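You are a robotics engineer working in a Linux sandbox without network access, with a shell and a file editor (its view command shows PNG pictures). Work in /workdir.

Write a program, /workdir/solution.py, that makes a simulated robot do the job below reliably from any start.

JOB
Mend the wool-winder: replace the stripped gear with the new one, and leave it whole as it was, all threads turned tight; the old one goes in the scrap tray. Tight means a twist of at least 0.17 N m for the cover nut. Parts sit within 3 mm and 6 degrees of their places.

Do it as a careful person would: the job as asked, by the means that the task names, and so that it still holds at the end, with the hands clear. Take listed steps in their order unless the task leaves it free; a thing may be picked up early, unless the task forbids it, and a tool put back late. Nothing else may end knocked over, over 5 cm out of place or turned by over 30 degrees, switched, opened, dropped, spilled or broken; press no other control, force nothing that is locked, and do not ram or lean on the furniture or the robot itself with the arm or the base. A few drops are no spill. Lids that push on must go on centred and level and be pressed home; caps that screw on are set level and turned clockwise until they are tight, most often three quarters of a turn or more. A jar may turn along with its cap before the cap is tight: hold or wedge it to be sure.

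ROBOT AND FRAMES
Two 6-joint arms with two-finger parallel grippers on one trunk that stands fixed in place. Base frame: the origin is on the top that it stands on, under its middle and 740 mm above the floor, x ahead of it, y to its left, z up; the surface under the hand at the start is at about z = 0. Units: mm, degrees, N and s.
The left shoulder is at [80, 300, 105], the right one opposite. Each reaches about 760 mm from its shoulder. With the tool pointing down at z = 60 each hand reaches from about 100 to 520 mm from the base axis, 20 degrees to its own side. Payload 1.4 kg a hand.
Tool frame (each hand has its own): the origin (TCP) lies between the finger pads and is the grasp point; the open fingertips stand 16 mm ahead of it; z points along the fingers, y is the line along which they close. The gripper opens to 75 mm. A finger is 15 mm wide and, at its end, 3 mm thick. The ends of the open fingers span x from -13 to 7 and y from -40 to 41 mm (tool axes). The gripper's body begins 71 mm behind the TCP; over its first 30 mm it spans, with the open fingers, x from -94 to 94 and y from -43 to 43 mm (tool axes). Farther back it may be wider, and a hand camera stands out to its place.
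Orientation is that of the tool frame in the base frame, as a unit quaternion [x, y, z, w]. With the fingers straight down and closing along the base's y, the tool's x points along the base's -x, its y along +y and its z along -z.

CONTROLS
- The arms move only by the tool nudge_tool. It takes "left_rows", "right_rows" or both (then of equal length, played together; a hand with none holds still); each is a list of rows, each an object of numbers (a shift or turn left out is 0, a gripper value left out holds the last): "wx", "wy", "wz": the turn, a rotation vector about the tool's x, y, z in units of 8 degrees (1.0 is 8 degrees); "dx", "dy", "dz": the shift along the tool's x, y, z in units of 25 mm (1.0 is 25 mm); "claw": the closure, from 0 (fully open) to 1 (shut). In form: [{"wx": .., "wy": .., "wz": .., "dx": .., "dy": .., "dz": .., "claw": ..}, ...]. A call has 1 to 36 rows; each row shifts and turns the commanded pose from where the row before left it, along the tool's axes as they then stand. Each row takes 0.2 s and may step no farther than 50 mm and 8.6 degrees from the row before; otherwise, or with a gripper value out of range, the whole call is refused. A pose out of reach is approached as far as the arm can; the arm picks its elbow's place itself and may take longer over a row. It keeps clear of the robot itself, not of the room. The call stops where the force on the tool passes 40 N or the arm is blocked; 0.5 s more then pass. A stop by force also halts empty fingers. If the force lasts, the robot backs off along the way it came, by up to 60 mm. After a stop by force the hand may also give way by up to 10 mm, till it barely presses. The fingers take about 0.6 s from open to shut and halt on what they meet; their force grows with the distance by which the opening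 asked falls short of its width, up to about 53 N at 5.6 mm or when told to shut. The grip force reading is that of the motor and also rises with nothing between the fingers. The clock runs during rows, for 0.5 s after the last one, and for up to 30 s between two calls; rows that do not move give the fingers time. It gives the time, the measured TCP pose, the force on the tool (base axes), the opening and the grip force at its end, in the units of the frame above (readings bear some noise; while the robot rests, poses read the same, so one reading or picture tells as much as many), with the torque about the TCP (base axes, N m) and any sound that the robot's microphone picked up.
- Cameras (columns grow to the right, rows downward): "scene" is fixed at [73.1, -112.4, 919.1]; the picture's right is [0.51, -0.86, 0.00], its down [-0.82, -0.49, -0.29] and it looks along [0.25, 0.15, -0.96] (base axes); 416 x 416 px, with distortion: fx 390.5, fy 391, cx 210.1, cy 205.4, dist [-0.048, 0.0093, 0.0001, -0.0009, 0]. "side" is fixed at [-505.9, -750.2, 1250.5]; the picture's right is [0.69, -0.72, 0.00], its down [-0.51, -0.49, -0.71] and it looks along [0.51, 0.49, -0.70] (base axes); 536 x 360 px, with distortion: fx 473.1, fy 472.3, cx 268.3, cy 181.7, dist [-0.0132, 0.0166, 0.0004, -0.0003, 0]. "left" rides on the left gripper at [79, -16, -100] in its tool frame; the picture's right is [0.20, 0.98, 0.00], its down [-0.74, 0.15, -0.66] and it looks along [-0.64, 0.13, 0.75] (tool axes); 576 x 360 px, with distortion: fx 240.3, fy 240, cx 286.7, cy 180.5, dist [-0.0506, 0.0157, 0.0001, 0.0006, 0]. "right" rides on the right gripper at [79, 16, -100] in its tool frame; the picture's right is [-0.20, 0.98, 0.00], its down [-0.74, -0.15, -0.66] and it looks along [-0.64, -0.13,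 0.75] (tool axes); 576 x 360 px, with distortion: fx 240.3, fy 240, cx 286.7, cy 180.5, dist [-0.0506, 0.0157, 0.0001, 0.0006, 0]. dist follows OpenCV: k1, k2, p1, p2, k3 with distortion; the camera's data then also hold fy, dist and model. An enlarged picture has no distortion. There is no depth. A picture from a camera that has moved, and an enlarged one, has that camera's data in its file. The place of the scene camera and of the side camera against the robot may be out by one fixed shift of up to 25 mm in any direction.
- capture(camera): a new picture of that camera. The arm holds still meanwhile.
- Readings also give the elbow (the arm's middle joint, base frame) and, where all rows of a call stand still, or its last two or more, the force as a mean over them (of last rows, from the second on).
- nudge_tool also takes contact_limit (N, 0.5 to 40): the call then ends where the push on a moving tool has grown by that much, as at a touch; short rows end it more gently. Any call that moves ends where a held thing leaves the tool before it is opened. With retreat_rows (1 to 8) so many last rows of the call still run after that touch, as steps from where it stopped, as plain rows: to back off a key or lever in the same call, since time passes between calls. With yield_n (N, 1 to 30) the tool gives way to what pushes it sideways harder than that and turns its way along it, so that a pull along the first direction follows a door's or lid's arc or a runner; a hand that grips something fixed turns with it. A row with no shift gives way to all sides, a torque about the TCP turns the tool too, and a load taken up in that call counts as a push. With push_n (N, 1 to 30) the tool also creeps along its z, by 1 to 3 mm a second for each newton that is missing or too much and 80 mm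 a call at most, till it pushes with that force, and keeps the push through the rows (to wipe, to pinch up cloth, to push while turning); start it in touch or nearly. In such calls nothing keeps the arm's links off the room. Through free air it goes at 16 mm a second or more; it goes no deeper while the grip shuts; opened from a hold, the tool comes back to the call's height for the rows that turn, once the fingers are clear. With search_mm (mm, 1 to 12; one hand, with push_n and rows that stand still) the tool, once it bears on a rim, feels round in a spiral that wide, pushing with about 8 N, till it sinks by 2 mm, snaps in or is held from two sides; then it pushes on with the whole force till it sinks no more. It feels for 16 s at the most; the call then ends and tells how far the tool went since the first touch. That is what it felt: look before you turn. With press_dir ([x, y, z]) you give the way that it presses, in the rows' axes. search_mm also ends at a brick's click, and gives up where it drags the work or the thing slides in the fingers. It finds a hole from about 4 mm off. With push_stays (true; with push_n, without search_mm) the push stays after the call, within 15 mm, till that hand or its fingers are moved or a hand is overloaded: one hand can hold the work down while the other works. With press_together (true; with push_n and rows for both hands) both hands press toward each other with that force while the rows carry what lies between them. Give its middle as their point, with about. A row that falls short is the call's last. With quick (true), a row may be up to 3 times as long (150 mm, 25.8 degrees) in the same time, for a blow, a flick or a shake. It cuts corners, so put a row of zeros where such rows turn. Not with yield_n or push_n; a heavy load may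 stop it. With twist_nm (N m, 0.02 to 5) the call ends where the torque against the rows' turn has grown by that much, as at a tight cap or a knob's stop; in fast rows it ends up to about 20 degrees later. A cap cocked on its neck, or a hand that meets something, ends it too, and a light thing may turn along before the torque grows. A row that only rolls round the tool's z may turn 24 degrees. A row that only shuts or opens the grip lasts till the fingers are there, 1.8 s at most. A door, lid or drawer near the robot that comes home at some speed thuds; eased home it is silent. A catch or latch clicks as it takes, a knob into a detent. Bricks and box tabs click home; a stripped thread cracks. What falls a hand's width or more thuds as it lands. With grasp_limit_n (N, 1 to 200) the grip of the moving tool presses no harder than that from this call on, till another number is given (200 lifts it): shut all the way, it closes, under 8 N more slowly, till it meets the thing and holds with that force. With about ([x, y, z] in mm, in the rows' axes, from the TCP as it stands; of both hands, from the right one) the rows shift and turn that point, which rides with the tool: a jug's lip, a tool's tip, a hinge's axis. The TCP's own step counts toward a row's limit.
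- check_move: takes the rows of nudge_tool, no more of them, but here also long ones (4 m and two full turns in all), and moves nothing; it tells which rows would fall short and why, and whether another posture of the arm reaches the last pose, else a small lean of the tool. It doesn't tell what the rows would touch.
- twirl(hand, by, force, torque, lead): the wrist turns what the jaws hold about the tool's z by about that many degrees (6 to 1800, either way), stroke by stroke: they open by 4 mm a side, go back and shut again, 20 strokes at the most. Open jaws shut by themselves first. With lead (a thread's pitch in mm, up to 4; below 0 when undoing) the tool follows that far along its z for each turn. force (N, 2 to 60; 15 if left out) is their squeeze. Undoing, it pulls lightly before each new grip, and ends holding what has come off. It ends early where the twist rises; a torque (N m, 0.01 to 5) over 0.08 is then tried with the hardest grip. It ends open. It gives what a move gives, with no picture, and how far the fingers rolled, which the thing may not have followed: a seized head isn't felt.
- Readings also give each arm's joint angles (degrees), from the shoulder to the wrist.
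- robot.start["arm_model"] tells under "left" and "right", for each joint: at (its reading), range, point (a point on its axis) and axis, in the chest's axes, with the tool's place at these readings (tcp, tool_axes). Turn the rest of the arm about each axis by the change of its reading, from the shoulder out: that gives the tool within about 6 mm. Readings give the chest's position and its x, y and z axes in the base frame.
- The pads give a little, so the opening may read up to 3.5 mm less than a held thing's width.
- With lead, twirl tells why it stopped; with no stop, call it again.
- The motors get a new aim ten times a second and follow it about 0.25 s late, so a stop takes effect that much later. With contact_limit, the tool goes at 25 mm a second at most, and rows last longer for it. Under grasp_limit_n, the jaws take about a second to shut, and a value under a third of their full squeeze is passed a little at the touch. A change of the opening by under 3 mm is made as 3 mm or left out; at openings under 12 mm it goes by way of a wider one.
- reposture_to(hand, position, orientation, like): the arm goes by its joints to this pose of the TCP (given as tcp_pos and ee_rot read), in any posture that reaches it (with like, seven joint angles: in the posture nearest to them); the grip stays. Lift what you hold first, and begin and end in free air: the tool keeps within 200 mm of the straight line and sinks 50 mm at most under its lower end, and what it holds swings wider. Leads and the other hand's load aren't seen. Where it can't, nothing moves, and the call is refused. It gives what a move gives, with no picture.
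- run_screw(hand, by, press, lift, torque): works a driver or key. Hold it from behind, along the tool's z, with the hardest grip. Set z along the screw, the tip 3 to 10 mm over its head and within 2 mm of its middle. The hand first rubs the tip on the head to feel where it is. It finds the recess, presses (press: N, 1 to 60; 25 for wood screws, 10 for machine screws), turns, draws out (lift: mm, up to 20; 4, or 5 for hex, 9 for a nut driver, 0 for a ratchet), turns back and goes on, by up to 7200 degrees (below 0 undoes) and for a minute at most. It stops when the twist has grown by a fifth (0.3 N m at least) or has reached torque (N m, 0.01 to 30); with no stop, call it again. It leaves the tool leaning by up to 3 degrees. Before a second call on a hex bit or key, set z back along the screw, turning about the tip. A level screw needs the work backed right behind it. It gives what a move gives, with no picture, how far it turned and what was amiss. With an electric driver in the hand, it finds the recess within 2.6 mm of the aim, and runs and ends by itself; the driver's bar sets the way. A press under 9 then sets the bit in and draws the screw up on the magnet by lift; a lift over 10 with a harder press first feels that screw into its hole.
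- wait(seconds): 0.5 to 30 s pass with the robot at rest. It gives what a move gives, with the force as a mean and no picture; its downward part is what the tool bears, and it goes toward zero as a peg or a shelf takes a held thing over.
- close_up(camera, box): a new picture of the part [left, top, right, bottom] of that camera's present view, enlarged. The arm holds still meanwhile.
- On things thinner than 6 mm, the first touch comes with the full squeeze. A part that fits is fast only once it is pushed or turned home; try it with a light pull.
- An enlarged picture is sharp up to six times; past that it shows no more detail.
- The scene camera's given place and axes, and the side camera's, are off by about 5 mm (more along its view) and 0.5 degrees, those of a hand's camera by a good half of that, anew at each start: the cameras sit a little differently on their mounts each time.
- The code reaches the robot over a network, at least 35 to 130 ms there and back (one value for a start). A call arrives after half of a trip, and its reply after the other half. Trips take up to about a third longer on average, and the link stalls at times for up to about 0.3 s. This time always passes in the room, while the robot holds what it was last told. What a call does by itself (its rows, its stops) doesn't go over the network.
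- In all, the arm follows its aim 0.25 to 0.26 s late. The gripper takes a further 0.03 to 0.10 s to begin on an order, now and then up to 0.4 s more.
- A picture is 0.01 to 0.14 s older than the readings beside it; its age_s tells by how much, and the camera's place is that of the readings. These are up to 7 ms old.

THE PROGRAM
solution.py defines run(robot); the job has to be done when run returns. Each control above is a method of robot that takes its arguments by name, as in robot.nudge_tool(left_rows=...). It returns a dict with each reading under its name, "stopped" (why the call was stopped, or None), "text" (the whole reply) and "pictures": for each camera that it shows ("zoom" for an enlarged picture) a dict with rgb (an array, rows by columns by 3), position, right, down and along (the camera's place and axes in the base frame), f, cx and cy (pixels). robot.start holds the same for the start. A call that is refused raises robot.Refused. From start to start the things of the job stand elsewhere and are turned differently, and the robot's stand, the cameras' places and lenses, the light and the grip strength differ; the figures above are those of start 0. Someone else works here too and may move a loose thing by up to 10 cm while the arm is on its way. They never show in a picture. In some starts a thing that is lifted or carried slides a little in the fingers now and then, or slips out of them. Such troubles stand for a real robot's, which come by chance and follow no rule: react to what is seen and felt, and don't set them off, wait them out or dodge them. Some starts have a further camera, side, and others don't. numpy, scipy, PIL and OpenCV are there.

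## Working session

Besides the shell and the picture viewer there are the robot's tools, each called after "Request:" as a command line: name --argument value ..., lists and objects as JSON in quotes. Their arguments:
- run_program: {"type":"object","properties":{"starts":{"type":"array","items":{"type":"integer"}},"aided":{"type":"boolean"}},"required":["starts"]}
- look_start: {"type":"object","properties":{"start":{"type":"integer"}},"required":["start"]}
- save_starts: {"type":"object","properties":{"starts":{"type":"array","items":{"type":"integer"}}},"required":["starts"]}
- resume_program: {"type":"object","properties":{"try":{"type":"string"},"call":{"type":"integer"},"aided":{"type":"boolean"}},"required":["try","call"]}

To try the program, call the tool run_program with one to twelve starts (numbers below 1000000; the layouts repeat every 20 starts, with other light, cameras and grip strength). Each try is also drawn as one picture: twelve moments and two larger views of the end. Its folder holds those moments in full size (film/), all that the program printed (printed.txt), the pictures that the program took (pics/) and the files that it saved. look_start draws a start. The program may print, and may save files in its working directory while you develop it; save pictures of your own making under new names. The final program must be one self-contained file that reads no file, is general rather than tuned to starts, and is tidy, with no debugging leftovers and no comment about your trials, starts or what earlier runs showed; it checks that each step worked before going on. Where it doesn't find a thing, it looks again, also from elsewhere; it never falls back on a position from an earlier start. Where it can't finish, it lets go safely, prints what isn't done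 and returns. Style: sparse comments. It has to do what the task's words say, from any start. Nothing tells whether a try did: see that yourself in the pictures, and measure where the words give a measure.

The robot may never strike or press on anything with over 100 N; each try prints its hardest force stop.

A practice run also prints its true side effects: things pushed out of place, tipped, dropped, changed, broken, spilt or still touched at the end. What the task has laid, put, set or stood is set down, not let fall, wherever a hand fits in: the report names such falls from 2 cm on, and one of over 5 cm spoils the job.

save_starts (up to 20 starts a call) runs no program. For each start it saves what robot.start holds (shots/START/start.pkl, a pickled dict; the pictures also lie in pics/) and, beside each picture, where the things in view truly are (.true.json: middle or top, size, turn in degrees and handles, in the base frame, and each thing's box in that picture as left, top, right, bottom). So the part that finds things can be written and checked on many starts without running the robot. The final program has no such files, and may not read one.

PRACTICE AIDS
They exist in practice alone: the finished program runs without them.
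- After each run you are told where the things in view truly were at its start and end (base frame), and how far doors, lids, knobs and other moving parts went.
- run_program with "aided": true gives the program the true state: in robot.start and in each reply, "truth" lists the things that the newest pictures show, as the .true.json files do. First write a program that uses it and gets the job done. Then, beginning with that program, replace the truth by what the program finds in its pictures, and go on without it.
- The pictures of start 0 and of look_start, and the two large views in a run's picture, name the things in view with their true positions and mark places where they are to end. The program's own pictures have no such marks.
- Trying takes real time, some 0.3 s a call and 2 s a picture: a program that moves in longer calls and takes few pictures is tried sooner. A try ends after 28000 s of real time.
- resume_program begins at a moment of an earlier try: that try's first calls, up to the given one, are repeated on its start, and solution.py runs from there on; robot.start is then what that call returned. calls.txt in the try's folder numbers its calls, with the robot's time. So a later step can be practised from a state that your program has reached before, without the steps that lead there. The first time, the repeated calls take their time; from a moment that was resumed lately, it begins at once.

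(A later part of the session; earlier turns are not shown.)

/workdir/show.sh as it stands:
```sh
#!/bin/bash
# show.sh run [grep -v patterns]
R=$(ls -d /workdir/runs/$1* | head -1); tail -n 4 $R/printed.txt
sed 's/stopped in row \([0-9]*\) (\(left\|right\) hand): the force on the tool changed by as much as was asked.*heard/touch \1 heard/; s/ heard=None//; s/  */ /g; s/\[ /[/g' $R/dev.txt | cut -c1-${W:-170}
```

Request:
resume_program --try "009_start0" --call 507 --aided true

```text
start 0: the program ran to its end; ended at 1316 s after 523 calls; force stops 0; side effects: none; picture: runs/012_start0/film.png
truly, at the start (base frame, mm): winder base middle [337.0, 159.0, 52.0], turned -67.0 degrees; gear cover middle [331.0, 173.0, 48.0], turned -67.0 degrees; drive gear middle [317.0, 207.0, 38.0], turned -67.0 degrees; new gear middle [222.0, -159.0, 15.0], turned -103.0 degrees; cover nut middle [296.0, 257.0, 53.0], turned -67.0 degrees; cover nut middle [367.0, 89.0, 53.0], turned -67.0 degrees; hand wheel middle [317.0, 207.0, 65.0], turned -67.0 degrees; winding cone middle [346.0, 138.0, 84.0], turned -56.0 degrees; stripped gear middle [334.0, 166.0, 29.0], turned -60.0 degrees; scrap top [373.0, -235.0, 10.0], turned -91.0 degrees; scrap tray middle [373.0, -235.0, 17.0], turned -91.0 degrees; project board middle [317.0, 61.0, 3.0], turned -91.0 degrees; winder leaflet middle [579.0, 29.0, 133.0], turned -91.0 degrees
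truly, at the end (base frame, mm): winder base middle [337.0, 161.0, 52.0], turned -67.0 degrees; gear cover middle [330.0, 175.0, 48.0], turned -67.0 degrees; drive gear middle [316.0, 210.0, 38.0], turned -67.0 degrees; new gear middle [334.0, 168.0, 29.0], turned -89.0 degrees; spindle gear middle [346.0, 140.0, 38.0], turned -57.0 degrees; cover nut middle [295.0, 259.0, 53.0], turned -129.0 degrees; cover nut middle [421.0, 197.0, 15.0], turned -60.0 degrees; hand wheel middle [316.0, 210.0, 65.0], turned -64.0 degrees; winding cone middle [346.0, 140.0, 84.0], turned -56.0 degrees; stripped gear middle [371.0, -236.0, 19.0], turned -46.0 degrees; scrap top [373.0, -235.0, 10.0], turned -91.0 degrees; project board middle [317.0, 61.0, 3.0], turned -91.0 degrees; winder leaflet middle [579.0, 29.0, 133.0], turned -91.0 degrees; scrap tray middle [373.0, -235.0, 17.0], turned -91.0 degrees
```

```bash
cd /workdir; ./show.sh 012 | grep -v -e " winder left" -e "truth" -e touch | head -150
```

```text
===== lift_off cover n 510 t 708 05:50:55
 at grasp [0.18 -0.24 -0.02 -0.08 -0.02 0.01] [0.6 -0.1 1.9]
 gripped [1.46 0.34 0.22 0.08 -0.22 0. ] [1.28 -0.31 0.61] 9.5
 sight 527 cover 0.82 675 [-0.1 -0.54 0.13 0.08 0.12 -0.01] (329.2 181.8 61.2 yaw -65.9 tilt 0.0)
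 lower [0.35 -0.42 0.77] [-0. 0.21 -0.21] [0.1 0.3 0.4] True
 sight 534 cover 0.75 741 [0.76 -0.43 0.11 0.06 0.16 0.19] (262.6 100.0 6.9 yaw -65.9 tilt 0.3)
== checkpoint 535 lift_off t=733
===== lift_off stripped gear n 535 t 733 05:52:08
 at grasp [-0.59 -0.44 0.07 0.07 -0.01 0.15] [1.5 -0.7 5.8]
 gripped [0.65 -0.59 -0.07 -0.05 0.22 0.31] [0.54 -0.98 6.19] 14.8
 sight 549 stripped gear 0.64 80 [0.24 0.46 0.05 -0.06 -0.61 -1.09] (333.5 172.5 42.4 yaw -59.5 tilt 0.8)
 lower [-1.77 1.4 2.02] [0.22 -0.01 -0.41] [0.6 0.3 1.2] True
 lower [-1.99 1.39 2.01] [0.21 -0.01 -0.41] [-0.1 1. 2.3] True
 sight 555 stripped gear 0.61 154 [-0.28 1.12 0.53 -0.19 -1.08 -0.31] (223.7 -15.8 8.5 yaw -54.2 tilt 0.9)
== checkpoint 556 lift_off t=760
===== scrap stripped gear n 556 t 760 05:53:31
 spot stripped gear 16 0.99 (224.1 -14.1 6.0 yaw -54.2 tilt 0.0) was (223.7 -15.8 8.5 yaw -54.2 tilt 0.9)
 sight 561 stripped gear 0.51 144 [-0.26 0.07 0.97 0.97 0.61 -0.08] (224.0 -13.8 7.0 yaw -54.3 tilt 1.1)
 sight 564 stripped gear 0.62 154 [0.6 -0.32 -1.31 0.17 -0.04 -0.01] (224.1 -14.5 5.6 yaw -54.3 tilt 1.3)
 at grasp [0.08 0.1 -0.09 0.02 -0.26 0.02] [-0.2 0. -0.5]
 gripped [-0.18 -0.47 -0.01 -0.19 0.15 0.03] [-0.28 -0.25 0.72] 14.4
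 sight 573 stripped gear 0.68 75 [0.52 -0.81 0.22 -0.56 -0.19 0.31] (224.3 -15.4 20.4 yaw -54.0 tilt 0.6)
 tray 0.89 (379.3 -227.4 6.0 yaw -88.9 tilt 0.0) was (365.0 -232.5 6.0 yaw -90.5 tilt 0.0)
 lower [-2.02 -1.18 0.02] [-0.15 0.02 -0.16] [-0.4 0.2 -0.1] True
 sight 580 stripped gear 0.60 136 [-0.05 1.16 0.43 1.55 0.26 0.28] (378.0 -227.8 10.4 yaw -44.9 tilt 1.4)
== checkpoint 581 scrap t=795
===== bring new gear left n 581 t 795 05:54:50
 spot new gear 16 0.95 (229.9 -151.9 6.0 yaw 0.0 tilt 0.0) was (213.2 -157.1 6.0 yaw 0.0 tilt 0.0)
 sight 585 new gear 0.54 143 [-3.68 -1.34 2.24 0.52 -0.92 2.85] (226.2 -153.2 8.2 yaw 2.9 tilt 1.1)
 sight 588 new gear 0.64 156 [0.22 0.09 -1.32 -0.03 -0.22 -0.18] (226.4 -153.1 6.9 yaw 2.7 tilt 1.2)
 at grasp [0.04 -0.09 -0.25 0.03 0.1 0.33] [0.4 -0.7 0.2]
 gripped [0.05 0.06 -0.38 0.11 -0.12 0.18] [-0.11 -0.29 0.07] 14.4
 sight 596 new gear 0.59 74 [0.06 -0.21 0.42 -0.29 0.69 0.33] (226.7 -153.9 22.0 yaw 3.0 tilt 0.5)
 lower [-0.86 0.77 0.71] [0.2 -0.25 0.2 ] [0.3 -0.1 1.4] True
 sight 601 new gear 0.62 155 [0.2 0.08 0.21 0.4 -0.73 -0.04] (223.4 -89.2 6.9 yaw 12.7 tilt 1.2)
== checkpoint 602 bring t=819
===== lay_on new gear n 602 t 819 05:55:41
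 spot new gear 16 0.99 (222.8 -94.3 6.0 yaw 12.7 tilt 0.0) was (223.4 -89.2 6.9 yaw 12.7 tilt 1.2)
 sight 607 new gear 0.59 143 [0.07 2.87 2.71 -1.26 0.02 -0.08] (222.2 -91.5 8.7 yaw 12.6 tilt 1.3)
 sight 610 new gear 0.71 154 [0.93 0.07 -0.39 -0.05 -0.39 0.22] (223.1 -91.3 8.3 yaw 12.8 tilt 1.4)
 at grasp [-0.38 -0. 0.05 0.01 0.17 0.02] [1.6 -1.5 0.9]
 gripped [-0.87 -0.31 -0.05 0.18 -0.38 -0.41] [0.56 -1.66 1.35] 14.8
 sight 616 new gear 0.64 82 [0.26 -0.9 0.7 0.11 0.18 -0.53] (222.4 -92.3 25.0 yaw 12.1 tilt 1.2)
 winder tries ['0.63', '0.20', '0.20'] 383
 sight 625 new gear 0.74 82 [0.07 -0.14 -0.32 0.09 0.04 -0.16] (332.0 175.4 67.4 yaw 16.1 tilt 0.3)
 offer 68.4 [-0.11 1.31 -0.96 0.3 -0.15 -0.46]
 sight 634 new gear 0.70 82 [0.04 -0.03 -0.02 -0. -0.07 -0.01] (333.8 173.3 41.2 yaw 16.5 tilt 0.1)
 offer 40.0 [1.2 -1.35 1.22 0.08 -0.07 -0.05]
 winder tries ['0.68', '0.68', '0.23'] 399
 sight 641 new gear 0.68 82 [-0.01 -0.01 0.02 0.01 0.01 -0.04] (332.0 173.9 39.9 yaw 16.6 tilt 0.1)
 offer 40.0 [-0.36 -0.35 -0.1 -0.03 0.05 0.02]
 lower [-0.18 -0.67 0.92] [-0.07 -0.2 -0.01] [0.4 0.4 0.9] False
 sight 648 new gear 0.68 125 [0.48 -0.21 -0.43 -1.06 -0.3 0.29] (332.6 173.6 20.5 yaw 16.8 tilt 1.3)
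 seat [0.88 -0.03 0.49 -0.69 -1.18 75.28]
== checkpoint 649 lay_on t=866
===== lay_on cover n 649 t 866 05:57:49
 spot cover 16 0.69 (263.6 95.6 6.0 yaw -66.5 tilt 0.0) was (262.6 100.0 6.9 yaw -65.9 tilt 0.3)
 sight 655 cover 0.81 613 [-4.46 0.13 1.28 -0.2 0.13 0.27] (261.9 99.7 7.3 yaw -66.2 tilt 0.2)
 sight 660 cover 0.77 735 [0.2 0.57 -1.27 0.12 0.2 0.16] (262.5 99.8 6.0 yaw -66.0 tilt 0.3)
 at grasp [-0.19 -0. 0.3 0.18 -0.13 -0.2 ] [-1.3 0.9 0.9]
 gripped [-0.64 -0.1 0.12 0.1 0.22 -0.2 ] [-0.75 0.29 1.44] 9.5
 sight 670 cover 0.82 674 [-0.48 1.16 0.65 0.05 -0.09 0.01] (263.5 101.4 20.9 yaw -65.9 tilt 0.8)
 sight 682 cover 0.81 673 [0.04 -0. 0. -0.15 0.01 -0.05] (329.2 181.6 68.6 yaw -65.7 tilt 0.3)
 offer 68.4 [0.27 0.41 0.2 -0.22 0.17 0.22]
 sight 691 cover 0.82 673 [-0.02 -0.03 -0. 0.03 0.02 -0.02] (327.7 181.9 58.1 yaw -65.7 tilt 0.2)
 offer 58.9 [-0.45 -0.75 -0.81 0.05 -0.16 0.21]
 sight 701 cover 0.82 673 [0.01 -0. -0.01 0.02 0.03 0. ] (328.3 181.8 58.4 yaw -65.9 tilt 0.2)
 offer 58.9 [-0.16 -0.14 -0.49 -0.17 0.16 -0.04]
 lower [0.3 -0.65 0.06] [0.02 0.31 -0.15] [-0.8 1.4 -1.6] True
 winder tries ['0.66', '0.66', '0.66'] 1585
 sight 711 cover 0.82 741 [-0.46 0.12 -0.1 0.23 0.2 0.17] (328.6 181.6 39.4 yaw -65.8 tilt 0.3)
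 seat [0.2 0.03 -0.04 -0.05 0.34 0.02]
== checkpoint 712 lay_on t=906
===== guide_test n 712 t 906 05:59:55
== checkpoint 714 guide t=915
== checkpoint 718 guide t=919
 [724] ]
== checkpoint 724 guide t=923
 roll 26 rel -51 [-0.63 -0.87 -0.1 ] [1. -0.9 0.6] [-0.02 0.05 -0.05]
 roll 26 rel -27 [-0.31 -0.84 0.24] [-0.2 0.8 0. ] [0.04 0.04 -0.05]
 roll 26 rel -3 [0.52 0.37 0.32] [0.2 0.6 0.5] [0.01 0.01 -0.01]
 roll 26 rel 21 [1.67 1.32 -0.54] [2.7 -1.1 0.5] [0. 0.02 0. ]
 roll 26 rel 45 [-1.08 0.15 -0.82] [1. -0.1 0.6] [-0.01 0.03 -0.04]
 roll 26 rel 69 [-0.58 -0.67 -0.1 ] [-2.2 0.4 -1.8] [0.02 0.02 -0.03]
 roll 26 rel 93 [-0.34 0.83 0.76] [-2. 0. -1.3] [0.01 -0.03 -0.01]
 roll 26 rel 117 [0.39 -0.03 0.13] [2.8 -0.4 0.2] [0.05 0.02 -0.05]
 roll 26 rel 141 [-0.58 -0.41 -0.64] [2.2 -0.6 0.9] [0.01 -0.02 -0.03]
 roll 23 rel 117 [-0.26 -0.03 0.35] [0. 1.4 -0.7] [0.01 -0.01 0.03]
 roll 23 rel 93 [1.04 0.87 -0.12] [-1.5 1. -0.9] [-0.02 -0.03 0.01]
 roll 23 rel 69 [-1.16 -0.38 0.08] [-2.4 0.5 -1. ] [0.01 -0.01 0.02]
 [757] stopped in row 3 (left hand): the torque grew by the amount asked; the commanded pose is now the measured one
 roll 23 rel 45 [-1.65 3.02 0.68] [1.5 -1.2 2.1] [0.02 -0.01 -0.04]
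== checkpoint 759 guide_test t=957
===== screw_test cover nut n 759 t 957 06:01:26
 spot cover nut 16 0.71 (410.3 265.3 6.0 yaw 111.3 tilt 0.0) was (409.0 267.3 6.0 yaw 111.3 tilt 0.0)
 sight 763 cover nut 0.75 120 [0.36 2.11 -0.1 0.29 -0.32 -2.69] (408.2 264.9 5.9 yaw 108.6 tilt 0.4)
 sight 766 cover nut 0.76 196 [-0.82 -0.03 -0.23 0.01 -0.21 -0.1 ] (408.5 264.1 5.7 yaw 108.5 tilt 0.6)
 at grasp [-0.18 0.29 -0.68 -0.23 0.02 0.03] [0.6 0. 0.8]
 gripped [0.49 0.48 -0.89 0.02 0.11 -0.06] [0.05 0.02 0.12] 23.9
 sight 775 cover nut 0.80 105 [1.28 -0.59 0.72 0.04 0.47 0.91] (407.9 265.5 21.2 yaw 109.3 tilt 0.3)
range -128.5773924568265 111.42260754317353
 sight 781 cover nut 0.85 107 [0.03 0.04 0.3 0.11 0.63 -0.35] (291.4 265.1 69.6 yaw -62.0 tilt 0.7)
 offer 68.4 [0.13 0.08 1.18 0.08 0.7 -0.12]
 sight 786 cover nut 0.85 106 [-0. 0.02 0.15 0.01 0.56 -0.27] (291.1 265.5 56.6 yaw -62.2 tilt 0.6)
 offer 57.0 [-0.42 -0.01 -0.36 0.11 0.59 -0.29]
 lower [0.32 -0.75 7.13] [0.3 0.11 -0.42] [0.1 -0.2 0.4] True
 lower [0.32 -0.75 7.13] [0.3 0.11 -0.42] [-0.4 -0.5 -0.4] True
== checkpoint 788 nut on stud t=990
 bear left -3 [0.15 -0.7 -0.42] [-0.77 -0.52 -0.01] [-0.7 0.7 3.9] 23.9
z 6.713005614416673
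stroke 0 turns 0.65 z 5.9 [-0.34 -1.12 -0.15] [-0.73 -0.08 -0. ] [2. -1.7 3.4] [0.09 0.19 0.01] 23.6 49 s
stroke 1 turns 1.32 z 4.8 [-0.68 -2.22 -0.55] [-0.52 0.53 -0. ] [-0.9 -1.4 4.8] [-0.13 -0.18 0.06] 23.6 36 s
 sight 804 cover nut 0.82 194 [-0.49 0.05 -0.65 -0.09 0.02 -5.62] (291.3 265.2 50.5 yaw -67.9 tilt 0.9)
 nut at (-106.2 -0.1 50.5 yaw -2.0 tilt 0.9)
stroke 2 turns 1.99 z 4.5 [-1.24 -1.68 -0.24] [-0.22 0.14 -0. ] [3. 1.4 -0.5] [-0.03 0.22 0.05] 23.9 46 s
stroke 3 turns 2.65 z 4.1 [-0.62 -1.26 0.07] [0.14 0.19 -0. ] [1.5 0.4 0. ] [-0.09 0.01 0.01] 23.6 40 s
stroke 4 turns 3.32 z 3.2 [-0.17 -0.28 -0.19] [-0.02 0.26 -0. ] [0.2 -0.7 4.9] [-0.15 0.05 0.05] 23.6 35 s
 winder tries ['0.61', '0.62', '0.07'] 537
 sight 822 cover nut 0.82 194 [-0.35 -0.14 -1.94 -0.08 0.01 2.66] (291.2 265.4 48.5 yaw -65.3 tilt 0.9)
 nut at (-106.6 -0.2 48.5 yaw 0.7 tilt 0.9)
stroke 5 turns 3.98 z 2.7 [-0.63 -0.87 -0.02] [0.06 0.29 -0. ] [2.6 -1.2 0.8] [-0.06 0.04 0.03] 23.9 32 s
stroke 6 turns 4.65 z 2.1 [-0.45 -0.18 0.06] [0.27 0.14 0. ] [0.1 -0.8 0.7] [-0.07 -0.2 0.05] 23.6 77 s
stroke 7 turns 5.31 z 1.0 [-0.08 0.73 -0.4 ] [-0.04 -0. -0. ] [-1.3 -0.3 -0.3] [-0.02 -0.18 0.04] 23.9 52 s
 winder tries ['0.57', '0.57', '0.08'] 541
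 sight 841 cover nut 0.86 196 [-0.53 0.18 -1.55 0.27 0.06 -0.14] (291.4 265.8 47.0 yaw -65.4 tilt 1.0)
 nut at (-107.2 -0.1 47.0 yaw 0.6 tilt 1.0)
stroke 8 turns 5.97 z 0.5 [-0.59 0.49 -0.28] [0.2 0.3 0. ] [-3.3 0.8 3. ] [-0.09 -0.26 0.08] 23.9 81 s
 [850] stopped in row 4 (left hand): the torque grew by the amount asked; the commanded pose is now the measured one
stroke 9 turns 6.00 z 1.4 [0.05 0.22 0.67] [0.22 -0.08 0. ] [1.2 0.4 0.4] [0.02 -0.14 0.02] 23.6 12 s
== checkpoint 850 twist stop t=1159
 creep 1 turned 0.07 [0.03 0.04 0.05] [-0.49 -0.07 -0.3 ] 23.6
 creep 2 turned 0.81 [0.02 -0.07 0.08] [-1.16 -0.01 0.03] 23.6
 creep 3 turned 1.54 [0.1 0.03 0.08] [-0.15 -0.03 0.32] 23.6
 creep 4 turned 2.44 [-0.04 -0.01 0.09] [-1.19 -0.34 -0.04] 23.6
 creep 5 turned 3.66 [0.07 0.1 0.12] [-1. -0.16 -0.11] 23.6
 creep 6 turned 4.07 [0.04 0.11 0.16] [0.32 -0.03 0.06] 23.6
 creep 7 turned 5.28 [0.02 -0.01 0.12] [-1.19 -0.45 -0.09] 23.6
 creep 8 turned 6.26 [0.04 0.13 0.17] [1.24 -0.49 0.31] 23.6
 creep 9 turned 6.99 [0.04 0.1 0.2 ] [-0.38 -0.38 0.17] 23.6
 creep 10 turned 8.12 [0.01 0.18 0.19] [0.45 -0.51 0.02] 23.6
 creep 11 turned 8.77 [0.05 0.14 0.24] [-0.51 -0.45 0. ] 23.6
 creep 12 turned 10.15 [0.07 0.06 0.19] [0.58 0.07 0.67] 23.6
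 creep 13 turned 10.64 [-0.08 0.07 0.28] [0. -0.16 0.12] 23.6
 creep 14 turned 11.45 [-0.02 0.05 0.26] [-0.55 -0.27 -0.26] 23.6
 creep 15 turned 12.26 [0.03 0.03 0.31] [-0.72 0.35 0.71] 23.6
 creep 16 turned 13.39 [-0.05 0. 0.35] [-1.1 0.48 -0.1 ] 23.6
 creep 17 turned 14.53 [0.08 0.22 0.26] [1.26 -0.65 0.13] 23.6
 creep 18 turned 15.09 [-0.07 0.16 0.33] [-0.48 -1.27 0.14] 23.6
 creep 19 turned 16.23 [0.06 0.17 0.3 ] [-0.08 -1.31 0.27] 23.6
 creep 20 turned 17.36 [-0.08 0.16 0.34] [-0.94 -1.43 -0.12] 23.6
```

```bash
cd /workdir; ./show.sh 012 | grep -v -e " winder left" -e "truth" -e touch | tail -n +151 | head -150; ./show.sh 012 | grep -A400 "twist stop" | grep -e "truth cover nut" -e "truth winder" | head -8
```

```text
 creep 21 turned 18.09 [-0.13 -0.09 0.38] [-0.89 -1.07 0.27] 23.6
 creep 22 turned 19.39 [0.03 0.05 0.33] [0.59 -0.09 0.24] 23.6
 creep 23 turned 19.96 [0.09 0.02 0.26] [-0.97 0.43 -0.13] 23.6
 creep 24 turned 21.11 [-0.08 -0.06 0.38] [-0.76 -0.67 0.05] 23.6
 winder tries ['0.57', '0.58', '0.58'] 534
 sight 905 cover nut 0.87 196 [0.18 -0.21 -1.28 -0.09 -0.94 -7.62] (292.1 265.3 45.7 yaw -73.2 tilt 0.1)
 seat [-0.91 -0.26 1.29 0.07 0.06 -7.06]
== checkpoint 906 screw_test t=1204
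===== press_on hand wheel n 906 t 1204 06:19:57
 spot hand wheel 16 0.91 (377.1 353.4 6.0 yaw -65.7 tilt 0.0) was (373.6 352.2 6.0 yaw -65.7 tilt 0.0)
 sight 910 hand wheel 0.72 232 [-1.86 -2.91 1.29 0.1 0.27 -2.41] (373.7 353.8 7.3 yaw -68.1 tilt 0.3)
 sight 913 hand wheel 0.76 247 [1.21 -0.37 0.13 -0.06 0.32 2.27] (373.8 352.6 7.4 yaw -65.8 tilt 0.6)
 at grasp [-0.21 0.16 -0.03 -0.05 -0.01 0.02] [-0.2 0.2 0. ]
 gripped [0.5 0.03 0.07 -0.04 -0.02 -0.14] [-0.42 -0.07 -0.11] 52.8
 sight 921 hand wheel 0.76 215 [-0.58 0.01 0.23 0.18 -0.06 -2.69] (374.9 353.2 23.4 yaw -68.5 tilt 0.5)
 sight 928 hand wheel 0.74 212 [0.39 0.03 -0.41 -0.06 -1.52 0.06] (314.9 214.9 68.4 yaw -65.8 tilt 1.6)
 offer 68.4 [0.71 0.5 -0.04 0.02 -1.65 0.31]
 sight 938 hand wheel 0.74 214 [0.01 -0.03 0.18 -0.07 -0.24 0.13] (315.0 215.4 59.8 yaw -65.9 tilt 0.0)
 offer 58.9 [1.02 0.73 0.93 -0.04 -0.01 0.2 ]
 sight 948 hand wheel 0.71 213 [-0.02 0. 0.03 0.02 -0.01 0.06] (314.4 216.1 59.2 yaw -65.7 tilt 0.3)
 offer 58.9 [0.6 0.6 0.28 0.01 0.29 0.35]
 sight 955 hand wheel 0.72 213 [-0.01 0.01 0.01 0.04 -0.01 -0.17] (313.1 217.0 59.6 yaw -66.2 tilt 0.1)
 offer 58.9 [-0.45 -0.18 0.67 -0.04 0.03 -0.11]
 lower [0.14 -0.02 1.34] [-0.24 -0.21 -0.21] [-0.2 -1. -0.2] True
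 lower [0.04 -0.23 1.13] [-0.24 -0.2 -0.31] [-0.9 0. 0.5] True
 bear left -4 [0.35 -0.51 -0.78] [0. 0.17 0.36] [-0.2 0.3 4.7] 52.8
 z 0.350481376261655
 bear left -8 [0.07 -1.01 -0.51] [-0.06 0.08 0.1 ] [1. -0.9 9.4] 52.8
 z -0.16267987384495797
 bear left -12 [0.25 -0.22 -0.1 ] [-0.19 0.29 0.46] [0.8 -1.6 13.6] 52.8
 z -0.2587306570618324
 bear left -16 [-0.22 -1.31 -0.4 ] [-0.07 0.48 0.36] [-0.6 -0.6 15.2] 52.8
 z -0.6599993703817333
 [962] heard=snap
 bear left -20 [-0.19 -1.79 -1.12] [-0.19 0.29 0.21] [1.3 -2.8 17.3] 52.8
 z -1.7751209590210166
 bear left -24 [-0.31 -1.79 -0.41] [-0.23 0.45 0.21] [1.9 -0.7 22.2] 52.8
 z -2.1868338485497816
 bear left -28 [-2.09 -0.81 -1.17] [-0.21 0.7 0.37] [2.2 -2.7 25.9] 52.8
 z -3.3593936966100486
 eased [0.35 0.36 -0.02] [1.4 -1. 1.6]
 bear left 5 [-0.11 0.31 0.7 ] [-0.02 -0.26 -0. ] [1.6 -1.6 -0.1] 52.8
 sight 974 hand wheel 0.74 248 [-0.29 0.31 0.58 0.05 0.1 0.04] (313.5 216.7 46.7 yaw -65.7 tilt 0.3)
 seat [0.11 0.03 0.35 -0.07 0.33 0.39]
== checkpoint 975 press_on t=1262
===== press_on cone n 975 t 1262 06:23:15
 spot cone 16 0.83 (227.0 365.0 6.0 yaw -66.1 tilt 0.0) was (228.7 365.3 6.0 yaw -66.1 tilt 0.0)
 sight 979 cone 0.79 206 [-0.14 3.74 1.69 0.25 0.45 -0.01] (230.3 366.7 7.7 yaw -66.1 tilt 0.5)
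 sight 982 cone 0.80 197 [0.35 0.1 -0.21 0.02 -0.11 -0.01] (230.6 366.4 7.5 yaw -66.1 tilt 0.4)
 at grasp [-0.5 -0.17 -0.51 -0.19 -0.26 -0.32] [0.9 -0.7 0.4]
 gripped [-0.38 -0. -0.61 -0.18 -0.26 -0.2 ] [0.5 -0.09 0.09] 30.4
 sight 991 cone 0.75 124 [-0.31 -0.75 0.33 0.06 0.13 -0. ] (230.4 367.2 23.1 yaw -66.1 tilt 0.6)
 sight 1001 cone 0.73 124 [-0.15 -0.01 -0.28 -0.05 0.09 0. ] (342.7 148.1 67.5 yaw -66.0 tilt 0.2)
 offer 68.4 [0.19 -0.75 -0.94 -0.02 0.18 0.15]
 sight 1010 cone 0.73 124 [-0. -0. -0.03 -0.01 0.01 0. ] (342.8 149.1 58.3 yaw -66.1 tilt 0.3)
 offer 58.9 [-0.47 -0.16 -0.56 -0.18 0.27 0.03]
 lower [0.33 -0.09 1.04] [0.03 -0.24 -0.11] [-0.2 -0.2 -0.1] True
 lower [0.32 -0.19 1.22] [0.03 -0.36 -0.11] [-0.8 0. -0.5] True
 bear left -4 [1.4 0.41 -0.27] [0.16 0.1 0.12] [1.6 -1.1 5.2] 30.4
 z 0.9507699521339532
 bear left -8 [0.98 0.51 -0.72] [0.04 -0.01 0.23] [1.9 -1.1 8.8] 30.4
 z 0.2315488014930338
 bear left -12 [0.88 0.44 -0.51] [0.16 0.1 0.23] [1.4 0.4 11.9] 30.4
 z -0.27464627887587767
 [1016] heard=snap
 bear left -16 [1.3 0.72 -1.28] [0.03 -0.01 0.34] [-0.1 0.2 13.4] 30.4
 z -1.5573520909495784
 bear left -20 [0.43 0.13 -0.7 ] [0.04 -0.02 0.12] [1.9 -1.7 20.7] 30.4
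 z -2.260812468655743
 bear left -24 [0.81 0.35 -0.29] [0.27 0.09 0.11] [0.2 -0.1 20.6] 30.4
 z -2.5469133455326443
 bear left -28 [0.04 0.63 -0.77] [0.28 0.32 0.23] [2.1 -1.3 25. ] 30.4
 z -3.3132617938049265
 eased [0.71 -0.29 -0.09] [-0.3 0.2 -0.1]
 bear left 5 [-0.41 -0.31 1.6 ] [0.01 0.34 -0. ] [2.6 -1.4 -2.1] 30.4
 sight 1029 cone 0.79 195 [0.11 -0.16 -0.81 0.06 0.22 0.01] (343.9 148.5 46.1 yaw -65.9 tilt 0.3)
 seat [0.57 0.73 -0.28 -0.18 0.25 0.24]
== checkpoint 1030 press_on t=1314
 truth winder base [337.0, 161.0, 52.0] -67.0 0 [6.0, 97.0]
 truth cover nut [295.0, 259.0, 53.0] -114.0 0 [44.0, 62.0]
 truth cover nut [421.0, 197.0, 15.0] -60.0 0 [6.0, 24.0]
 truth winder base [337.0, 161.0, 52.0] -67.0 0 [6.0, 97.0]
 truth cover nut [296.0, 259.0, 53.0] -130.0 0 [44.0, 62.0]
 truth cover nut [421.0, 197.0, 15.0] -60.0 0 [6.0, 24.0]
 truth winder base [337.0, 161.0, 52.0] -67.0 0 [6.0, 97.0]
 truth cover nut [296.0, 259.0, 53.0] -130.0 0 [44.0, 62.0]
```

```bash
cd /workdir && ls && wc -l src/* exp/* && cat build.sh show.sh && cat src/a_head.py src/b_shapes.py src/c_model.py
```

```text
build.sh
exp
mont.py
pics
runs
shots
show.sh
solution.py
src
start0
   70 src/a_head.py
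  162 src/b_shapes.py
   61 src/c_model.py
  210 src/d_fit.py
   12 src/d_marks.py
  124 src/e_arm.py
  161 src/f_hand.py
  134 src/g_bench.py
  213 src/h_handling.py
  177 src/i_job.py
   67 exp/base.py
   42 exp/bundle.py
   97 exp/dbg.py
   26 exp/e1.py
   48 exp/e2.py
   38 exp/e3.py
   16 exp/e4.py
   32 exp/e5.py
   54 exp/e6.py
   28 exp/e7.py
   61 exp/e8.py
   82 exp/harness.py
   45 exp/vis0.py
 1960 total
#!/bin/bash
# build.sh            -> final solution.py ;  build.sh exp/x.py -> dev build
cd /workdir
if [ -z "$1" ]; then cat src/[a-z]_*.py | grep -Ev '^\s*(say|record|checkpoint|tell|keep_fit)\(' | python3 -c "import sys; print(sys.stdin.read().rstrip())" > solution.py
else cat src/[a-z]_*.py exp/harness.py "$@" > solution.py; fi
python3 -m py_compile solution.py && rm -rf __pycache__
#!/bin/bash
# show.sh run [grep -v patterns]
R=$(ls -d /workdir/runs/$1* | head -1); tail -n 4 $R/printed.txt
sed 's/stopped in row \([0-9]*\) (\(left\|right\) hand): the force on the tool changed by as much as was asked.*heard/touch \1 heard/; s/ heard=None//; s/  */ /g; s/\[ /[/g' $R/dev.txt | cut -c1-${W:-170}
from functools import lru_cache
from itertools import product

import cv2
import numpy as np
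from scipy.spatial import ConvexHull
from scipy.spatial.transform import Rotation

inv = np.linalg.inv
norm = np.linalg.norm


# ---------------------------------------------------------------- frames

def frame(p=(0, 0, 0), R=None):
    T = np.eye(4)
    T[:3, 3] = p
    if R is not None:
        T[:3, :3] = R
    return T


def turn(degrees):
    return Rotation.from_rotvec(np.array(degrees, float), degrees=True).as_matrix()


def turn_of(R):
    return Rotation.from_matrix(R[:3, :3]).as_rotvec(degrees=True)


def flat(x, y, z=0.0, yaw=0.0):
    return frame((x, y, z), turn((0, 0, yaw)))


def raised(T, dz):
    return frame((0, 0, dz)) @ T


def yaw_of(T):
    return float(np.degrees(np.arctan2(T[1, 0] - T[0, 1], T[0, 0] + T[1, 1])))


def tilt_of(T):
    return float(np.degrees(np.arccos(np.clip(T[2, 2], -1, 1))))


def twist(v):
    return frame(v[:3], turn(v[3:]))


def untwist(T):
    return np.r_[T[:3, 3], turn_of(T)]


def put(T, points):
    return np.asarray(points, float) @ T[:3, :3].T + T[:3, 3]


def wrap(angle, period=360.0):
    return (angle + period / 2) % period - period / 2


def unit(v):
    return v / np.maximum(norm(v, axis=-1, keepdims=True), 1e-9)


def ramp(value, low, high):
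    return np.clip((value - low) / (high - low), 0, 1)


# ---------------------------------------------------------------- solids
# edges() gives rows of: point, tangent, outward normal, 1 on the outline (0.5 if vague), edge number.

def planes_of(points):
    return np.unique(np.round(ConvexHull(points).equations, 4), axis=0)


def skin_of(solids, spacing=5.0):
    """Points spread over the hulls of the solids."""
    found = []
    for solid in solids:
        for a, b, c in solid.points[ConvexHull(solid.points).simplices]:
            n = int(max(norm(b - a), norm(c - a), norm(c - b)) / spacing) + 1
            u, v = np.nonzero(np.add.outer(range(n + 1), range(n + 1)) <= n)
            found.append(a + np.outer(u / n, b - a) + np.outer(v / n, c - a))
    points = np.vstack(found)
    points = points[np.argsort(-points[:, 2], kind='stable')]
    return points[np.unique(np.round(points / spacing * 1.3), axis=0, return_index=True)[1]]


def gap_to(hulls, points):
    """The least distance of the points from convex solids, each given by its planes."""
    return min((points @ planes[:, :3].T + planes[:, 3]).max(1).min(initial=99.0) for planes in hulls)


def edge_rows(P, tangent, out, outline, number):
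    n = len(P)
    return np.c_[P, np.broadcast_to(tangent, (n, 3)), np.broadcast_to(out, (n, 3)),
                 np.broadcast_to(outline, n), np.full(n, number)]


class Hull:
    """A convex solid. Its outline counts, save along its lowest face, where it is cut from a larger one."""

    def __init__(self, points, look=None):
        self.points, self.look = np.array(points, float), look
        self.pieces = [planes_of(self.points)]

    def edges(self, eye, step):
        hull, rows = ConvexHull(self.points), [np.zeros((0, 11))]
        facing = hull.equations[:, :3] @ eye + hull.equations[:, 3] > 0
        for face in np.flatnonzero(facing):
            for k, other in enumerate(hull.neighbors[face]):
                i, j = np.sort(np.delete(hull.simplices[face], k))
                a, b = self.points[i], self.points[j]
                cut = max(a[2], b[2]) == self.points[:, 2].min()
                count = 0 if facing[other] or cut else int(np.ceil(norm(b - a) / step))
                share = (np.arange(count)[:, None] + 0.5) / max(count, 1)
                rows.append(edge_rows(a + share * (b - a), unit(b - a),
                                      unit(hull.equations[face, :3] + hull.equations[other, :3]), 1, 50 * i + j))
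        return np.vstack(rows)


class Block(Hull):
    """A box. The sides of a shiny one mirror what is near, so only the edges of its top count."""

    def __init__(self, low, high, look, rounding=0.0, shiny=False):
        self.low, self.high = np.array(low, float), np.array(high, float)
        self.rounding, self.shiny = rounding, shiny
        super().__init__([(x, y, z) for x in (low[0], high[0]) for y in (low[1], high[1])
                          for z in (low[2], high[2])], look)

    def edges(self, eye, step):
        middle, half = (self.low + self.high) / 2, (self.high - self.low) / 2 - self.rounding
        axes, rows = np.eye(3), [np.zeros((0, 11))]
        for number, (a, i, j) in enumerate((a, i, j) for a in range(3) for i in (-1, 1) for j in (-1, 1)):
            n1, n2 = i * axes[(a + 1) % 3], j * axes[(a + 2) % 3]
            start = middle + (n1 + n2) * half
            facing = int(n1 @ (eye - start) > self.rounding) + int(n2 @ (eye - start) > self.rounding)
            count = int(2 * (half[a] - 0.5) / step)
            if facing and count and (not self.shiny or (n1 + n2)[2] > 0):
                out = unit(n1 + n2)
                if facing == 1:
                    across = unit(np.cross(axes[a], eye - start))
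                    out = across * np.sign(across @ out)
                along = ((np.arange(count) + 0.5) * 2 / count - 1) * (half[a] - 0.5)
                P = start + self.rounding * out + along[:, None] * axes[a]
                rows.append(edge_rows(P, axes[a], (n1 + n2) * (1, 1, 0) if self.shiny and facing == 2 else out,
                                      1 if facing == 1 else 0.5 * self.shiny, number))
        return np.vstack(rows)


class Lathe:
    """A turned solid; its profile of (radius, height) runs from the foot up."""

    def __init__(self, profile, look, at=(0, 0), creases=True):
        self.look, self.at, self.creases = look, np.array([at[0], at[1], 0.0]), creases
        self.profile = np.array([(0, profile[0][1])] + list(profile) + [(0, profile[-1][1])], float)
        a = np.arange(20) * np.pi / 10
        rings = [np.c_[r * np.cos(a), r * np.sin(a), np.full(20, z)] + self.at for r, z in profile]
        self.points = np.vstack(rings)
        self.pieces = [planes_of(np.vstack(pair)) for pair in zip(rings, rings[1:])
                       if pair[1][0, 2] > pair[0][0, 2]]

    def edges(self, eye, step):
        eye = eye - self.at
        run = unit(np.diff(self.profile, axis=0))
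        normals = np.c_[run[:, 1], -run[:, 0]]
        rows, up = [np.zeros((0, 11))], np.array([0, 0, 1.0])
        for i in range(1, len(self.profile) - 1):
            r, z = self.profile[i]
            a = np.linspace(0, 2 * np.pi, max(12, int(2 * np.pi * r / step)), endpoint=False)
            radial = np.c_[np.cos(a), np.sin(a), 0 * a]
            P = r * radial + z * up
            n1, n2 = (n[0] * radial + n[1] * up for n in normals[i - 1:i + 1])
            sight = unit(eye - P)
            f1, f2 = (n1 * sight).sum(1), (n2 * sight).sum(1)
            convex = run[i - 1, 0] * run[i, 1] - run[i - 1, 1] * run[i, 0] > 0
            outline = ((f1 > 0) != (f2 > 0)) & convex
            keep = outline | ((np.minimum(f1, f2) > 0.15) & (run[i - 1] @ run[i] < 0.85) & self.creases)
            rows.append(edge_rows(P[keep] + self.at, np.cross(up, radial[keep]), unit(n1 + n2)[keep],
                                  outline[keep], i))
            (r2, z2), (nr, nz) = self.profile[i + 1], normals[i]
            count = int((z2 - z) / step)
            cosine = (r - nz * (eye[2] - z) / nr) / max(norm(eye[:2]), 1e-6) if count > 0 else 2
            if abs(cosine) < 1:
                share = (np.arange(count)[:, None] + 0.5) / count
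                for side in (-1, 1):
                    a = np.arctan2(eye[1], eye[0]) + side * np.arccos(cosine)
                    radial = np.array([np.cos(a), np.sin(a), 0])
                    low, high = r * radial + z * up, r2 * radial + z2 * up
                    rows.append(edge_rows(low + share * (high - low) + self.at, unit(high - low),
                                          nr * radial + nz * up, 1, 100 + i))
        return np.vstack(rows)


class Teeth(Lathe):
    """A toothed disc with one tooth toward +x."""

    def __init__(self, count, root, tip, height, look):
        super().__init__([(tip, 0), (tip, height)], look)
        a = (np.arange(count)[:, None] + (-0.3, -0.12, 0.12, 0.3)).ravel() * 2 * np.pi / count
        self.corners = np.c_[np.cos(a), np.sin(a), 0 * a] * np.tile((root, tip, tip, root), count)[:, None]

    def edges(self, eye, step):
        following, up = np.roll(self.corners, -1, 0), np.array([0, 0, 1.0])
        P, along = (self.corners + following) / 2, unit(following - self.corners)
        out = np.cross(along, up)
        facing, near = (out * (eye - P)).sum(1) > 0, unit(P) @ unit(eye * (1, 1, 0))
        foot = facing & (near > 0.7)
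        return np.vstack([edge_rows(P + self.profile[-1, 1] * up, along, out, ~facing & (near < 0), 0),
                          edge_rows(P[foot], along[foot], out[foot], 1, 1)])


def prism(sides, profile, look):
    a = np.arange(sides) * 2 * np.pi / sides
    return Hull(np.vstack([np.c_[r * np.cos(a), r * np.sin(a), np.full(sides, z)] for r, z in profile]), look)


def hidden(solid, eye, points, margin):
    """Which points lie behind the solid, grown by the margin, as seen from the eye."""
    result = np.zeros(len(points), bool)
    for planes in solid.pieces:
        at_eye = planes[:, :3] @ eye + planes[:, 3] - margin
        slope = (points - eye) @ planes[:, :3].T
        t = -at_eye / np.where(np.abs(slope) < 1e-9, 1e-9, slope)
        enter = np.where(slope < -1e-9, t, 0).max(1)
        leave = np.where(slope >= -1e-9, t, 1).min(1)
        result |= np.maximum(enter, 0) < np.minimum(leave, 1)
    return result


# ---------------------------------------------------------------- the things
# The winder's frame has x along the base toward the yarn guide and z up from the table.
# A part's own frame has its origin under its axis, at its foot.

BOARD_TOP, COVER_FOOT, NUT_FOOT, HUB_TOP, STUD_TOP, PIN_TOP = 6.0, 39.4, 44.4, 56.4, 54.5, 37.5
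STUD_X, DRIVE_X, IDLER_X, SPINDLE_X, HANDLE_X = (-106.1, 76.0), -52.1, -7.15, 22.85, 1.0

BASE = [Block((-129.8, -42.4, 6), (129.8, 42.4, 19.65), 'blue', shiny=True),
        Lathe([(1.8, 20), (1.8, 82)], None, (122, 30.5)), Block((119.5, 22, 81), (124.5, 38, 97), None),
        Lathe([(28.3, 20), (28.3, 30)], None, (DRIVE_X, 0)), Lathe([(13.2, 20), (13.2, 30)], None, (SPINDLE_X, 0)),
        Lathe([(3, 20), (3, PIN_TOP - 1), (2, PIN_TOP)], 'metal', (IDLER_X, 0), False)]
BASE += [Lathe(profile, look, (x, 0), False) for x in (DRIVE_X, SPINDLE_X) for profile, look in (
    ([(9, 30), (9, 37.5)], None), ([(6.95, 38), (6.95, HUB_TOP - 1), (6, HUB_TOP)], 'black'))]
BASE += [Lathe(profile, look, (x, 0), False) for x in STUD_X for profile, look in (
    ([(8, 20), (8, 38)], None), ([(8, 39.5), (8, 39.6)], 'metal'),
    ([(2.85, 39.6), (2.85, STUD_TOP - 1), (2, STUD_TOP)], 'metal'))]
COVER = [Block((-106.95, -19.9, 0), (106.95, 19.9, 5), 'metal', shiny=True),
         Block((-3.7, -15.8, 5), (5.7, 15.8, 19), 'black', 1.0)]
NUT = [prism(10, [(10.3, 0), (12.5, 2.6), (12.5, 15), (10.4, 18)], 'black')]
WHEEL = [Lathe([(26, 0), (27, 1), (27, 12), (25, 14)], 'red'),
         Lathe([(5.2, 14), (5.2, 36), (4, 37.6)], 'wood', (-18, 0), False)]
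CONE = [Lathe([(25, 0), (25, 4.2), (17.1, 4.2), (13.75, 71.5), (11, 76)], 'cream')]
OLD_GEAR, NEW_GEAR = ([Teeth(24, 16.1, 19.2, 10, look), Lathe([(8, 10), (8, 17.2), (7.2, 18), (3.3, 18), (3.3, 17)], look)]
                      for look in ('yellow', 'white'))
TRAY = [Block((-50, -42.5, 0), (50, 42.5, 4), None)]
TRAY += [Block((x, -42.5, 4), (x + 3, 42.5, 22), None) for x in (-50, 47)]
TRAY += [Block((-50, y, 4), (50, y + 3, 22), None) for y in (-42.5, 39.5)]
LEAFLET = np.array([(x, 155 + 0.33 * z, z) for x in range(-420, 421, 20) for z in range(0, 270, 15)], float)


def finger_slices(width, cuts):
    """cuts: along the tool's z, the span in x and the thickness."""
    return [Hull([(x, side * (width / 2 + y), z) for z, x0, x1, thick in pair for x in (x0, x1) for y in (0, thick)])
            for side in (-1, 1) for pair in zip(cuts, cuts[1:])]


@lru_cache(None)
def finger_solids(width):
    return finger_slices(width, [(16, -9, 6, 3), (-25, -32, 9, 12), (-55, -60, 11, 28), (-75, -90, 12, 28)]) + [
        Block((-90, -70, -80), (14, 70, -70), None)]


@lru_cache(None)
def hand_solids(width):
    cuts = [(16, -6, 7, 3), (-20, -31, 9, 11), (-40, -51, 10, 20), (-53, -92, 11, 28), (-72, -92, 12, 28)]
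    return finger_slices(width, cuts) + [Block((-95, -48, -95), (12, 48, -71), None),
                                         Block((-100, -38, -215), (-8, 38, -95), None),
                                         Block((-8, -34, -135), (100, 34, -82), None)]


@lru_cache(None)
def hand_skin(width):
    return skin_of(hand_solids(width), 12)


def fingertips(width):
    cuts = [(16, -3.9, 5.9, 0.2, 2.25), (14.5, -4.5, 6.5, -0.3, 2.75), (0, -18.7, 6.5, 0, 5.3)]
    return [(Hull([(x, side * (width / 2 + y), z) for z, x0, x1, y0, y1 in cuts for x in (x0, x1) for y in (y0, y1)],
                  'black'), np.eye(4)) for side in (-1, 1)]
```

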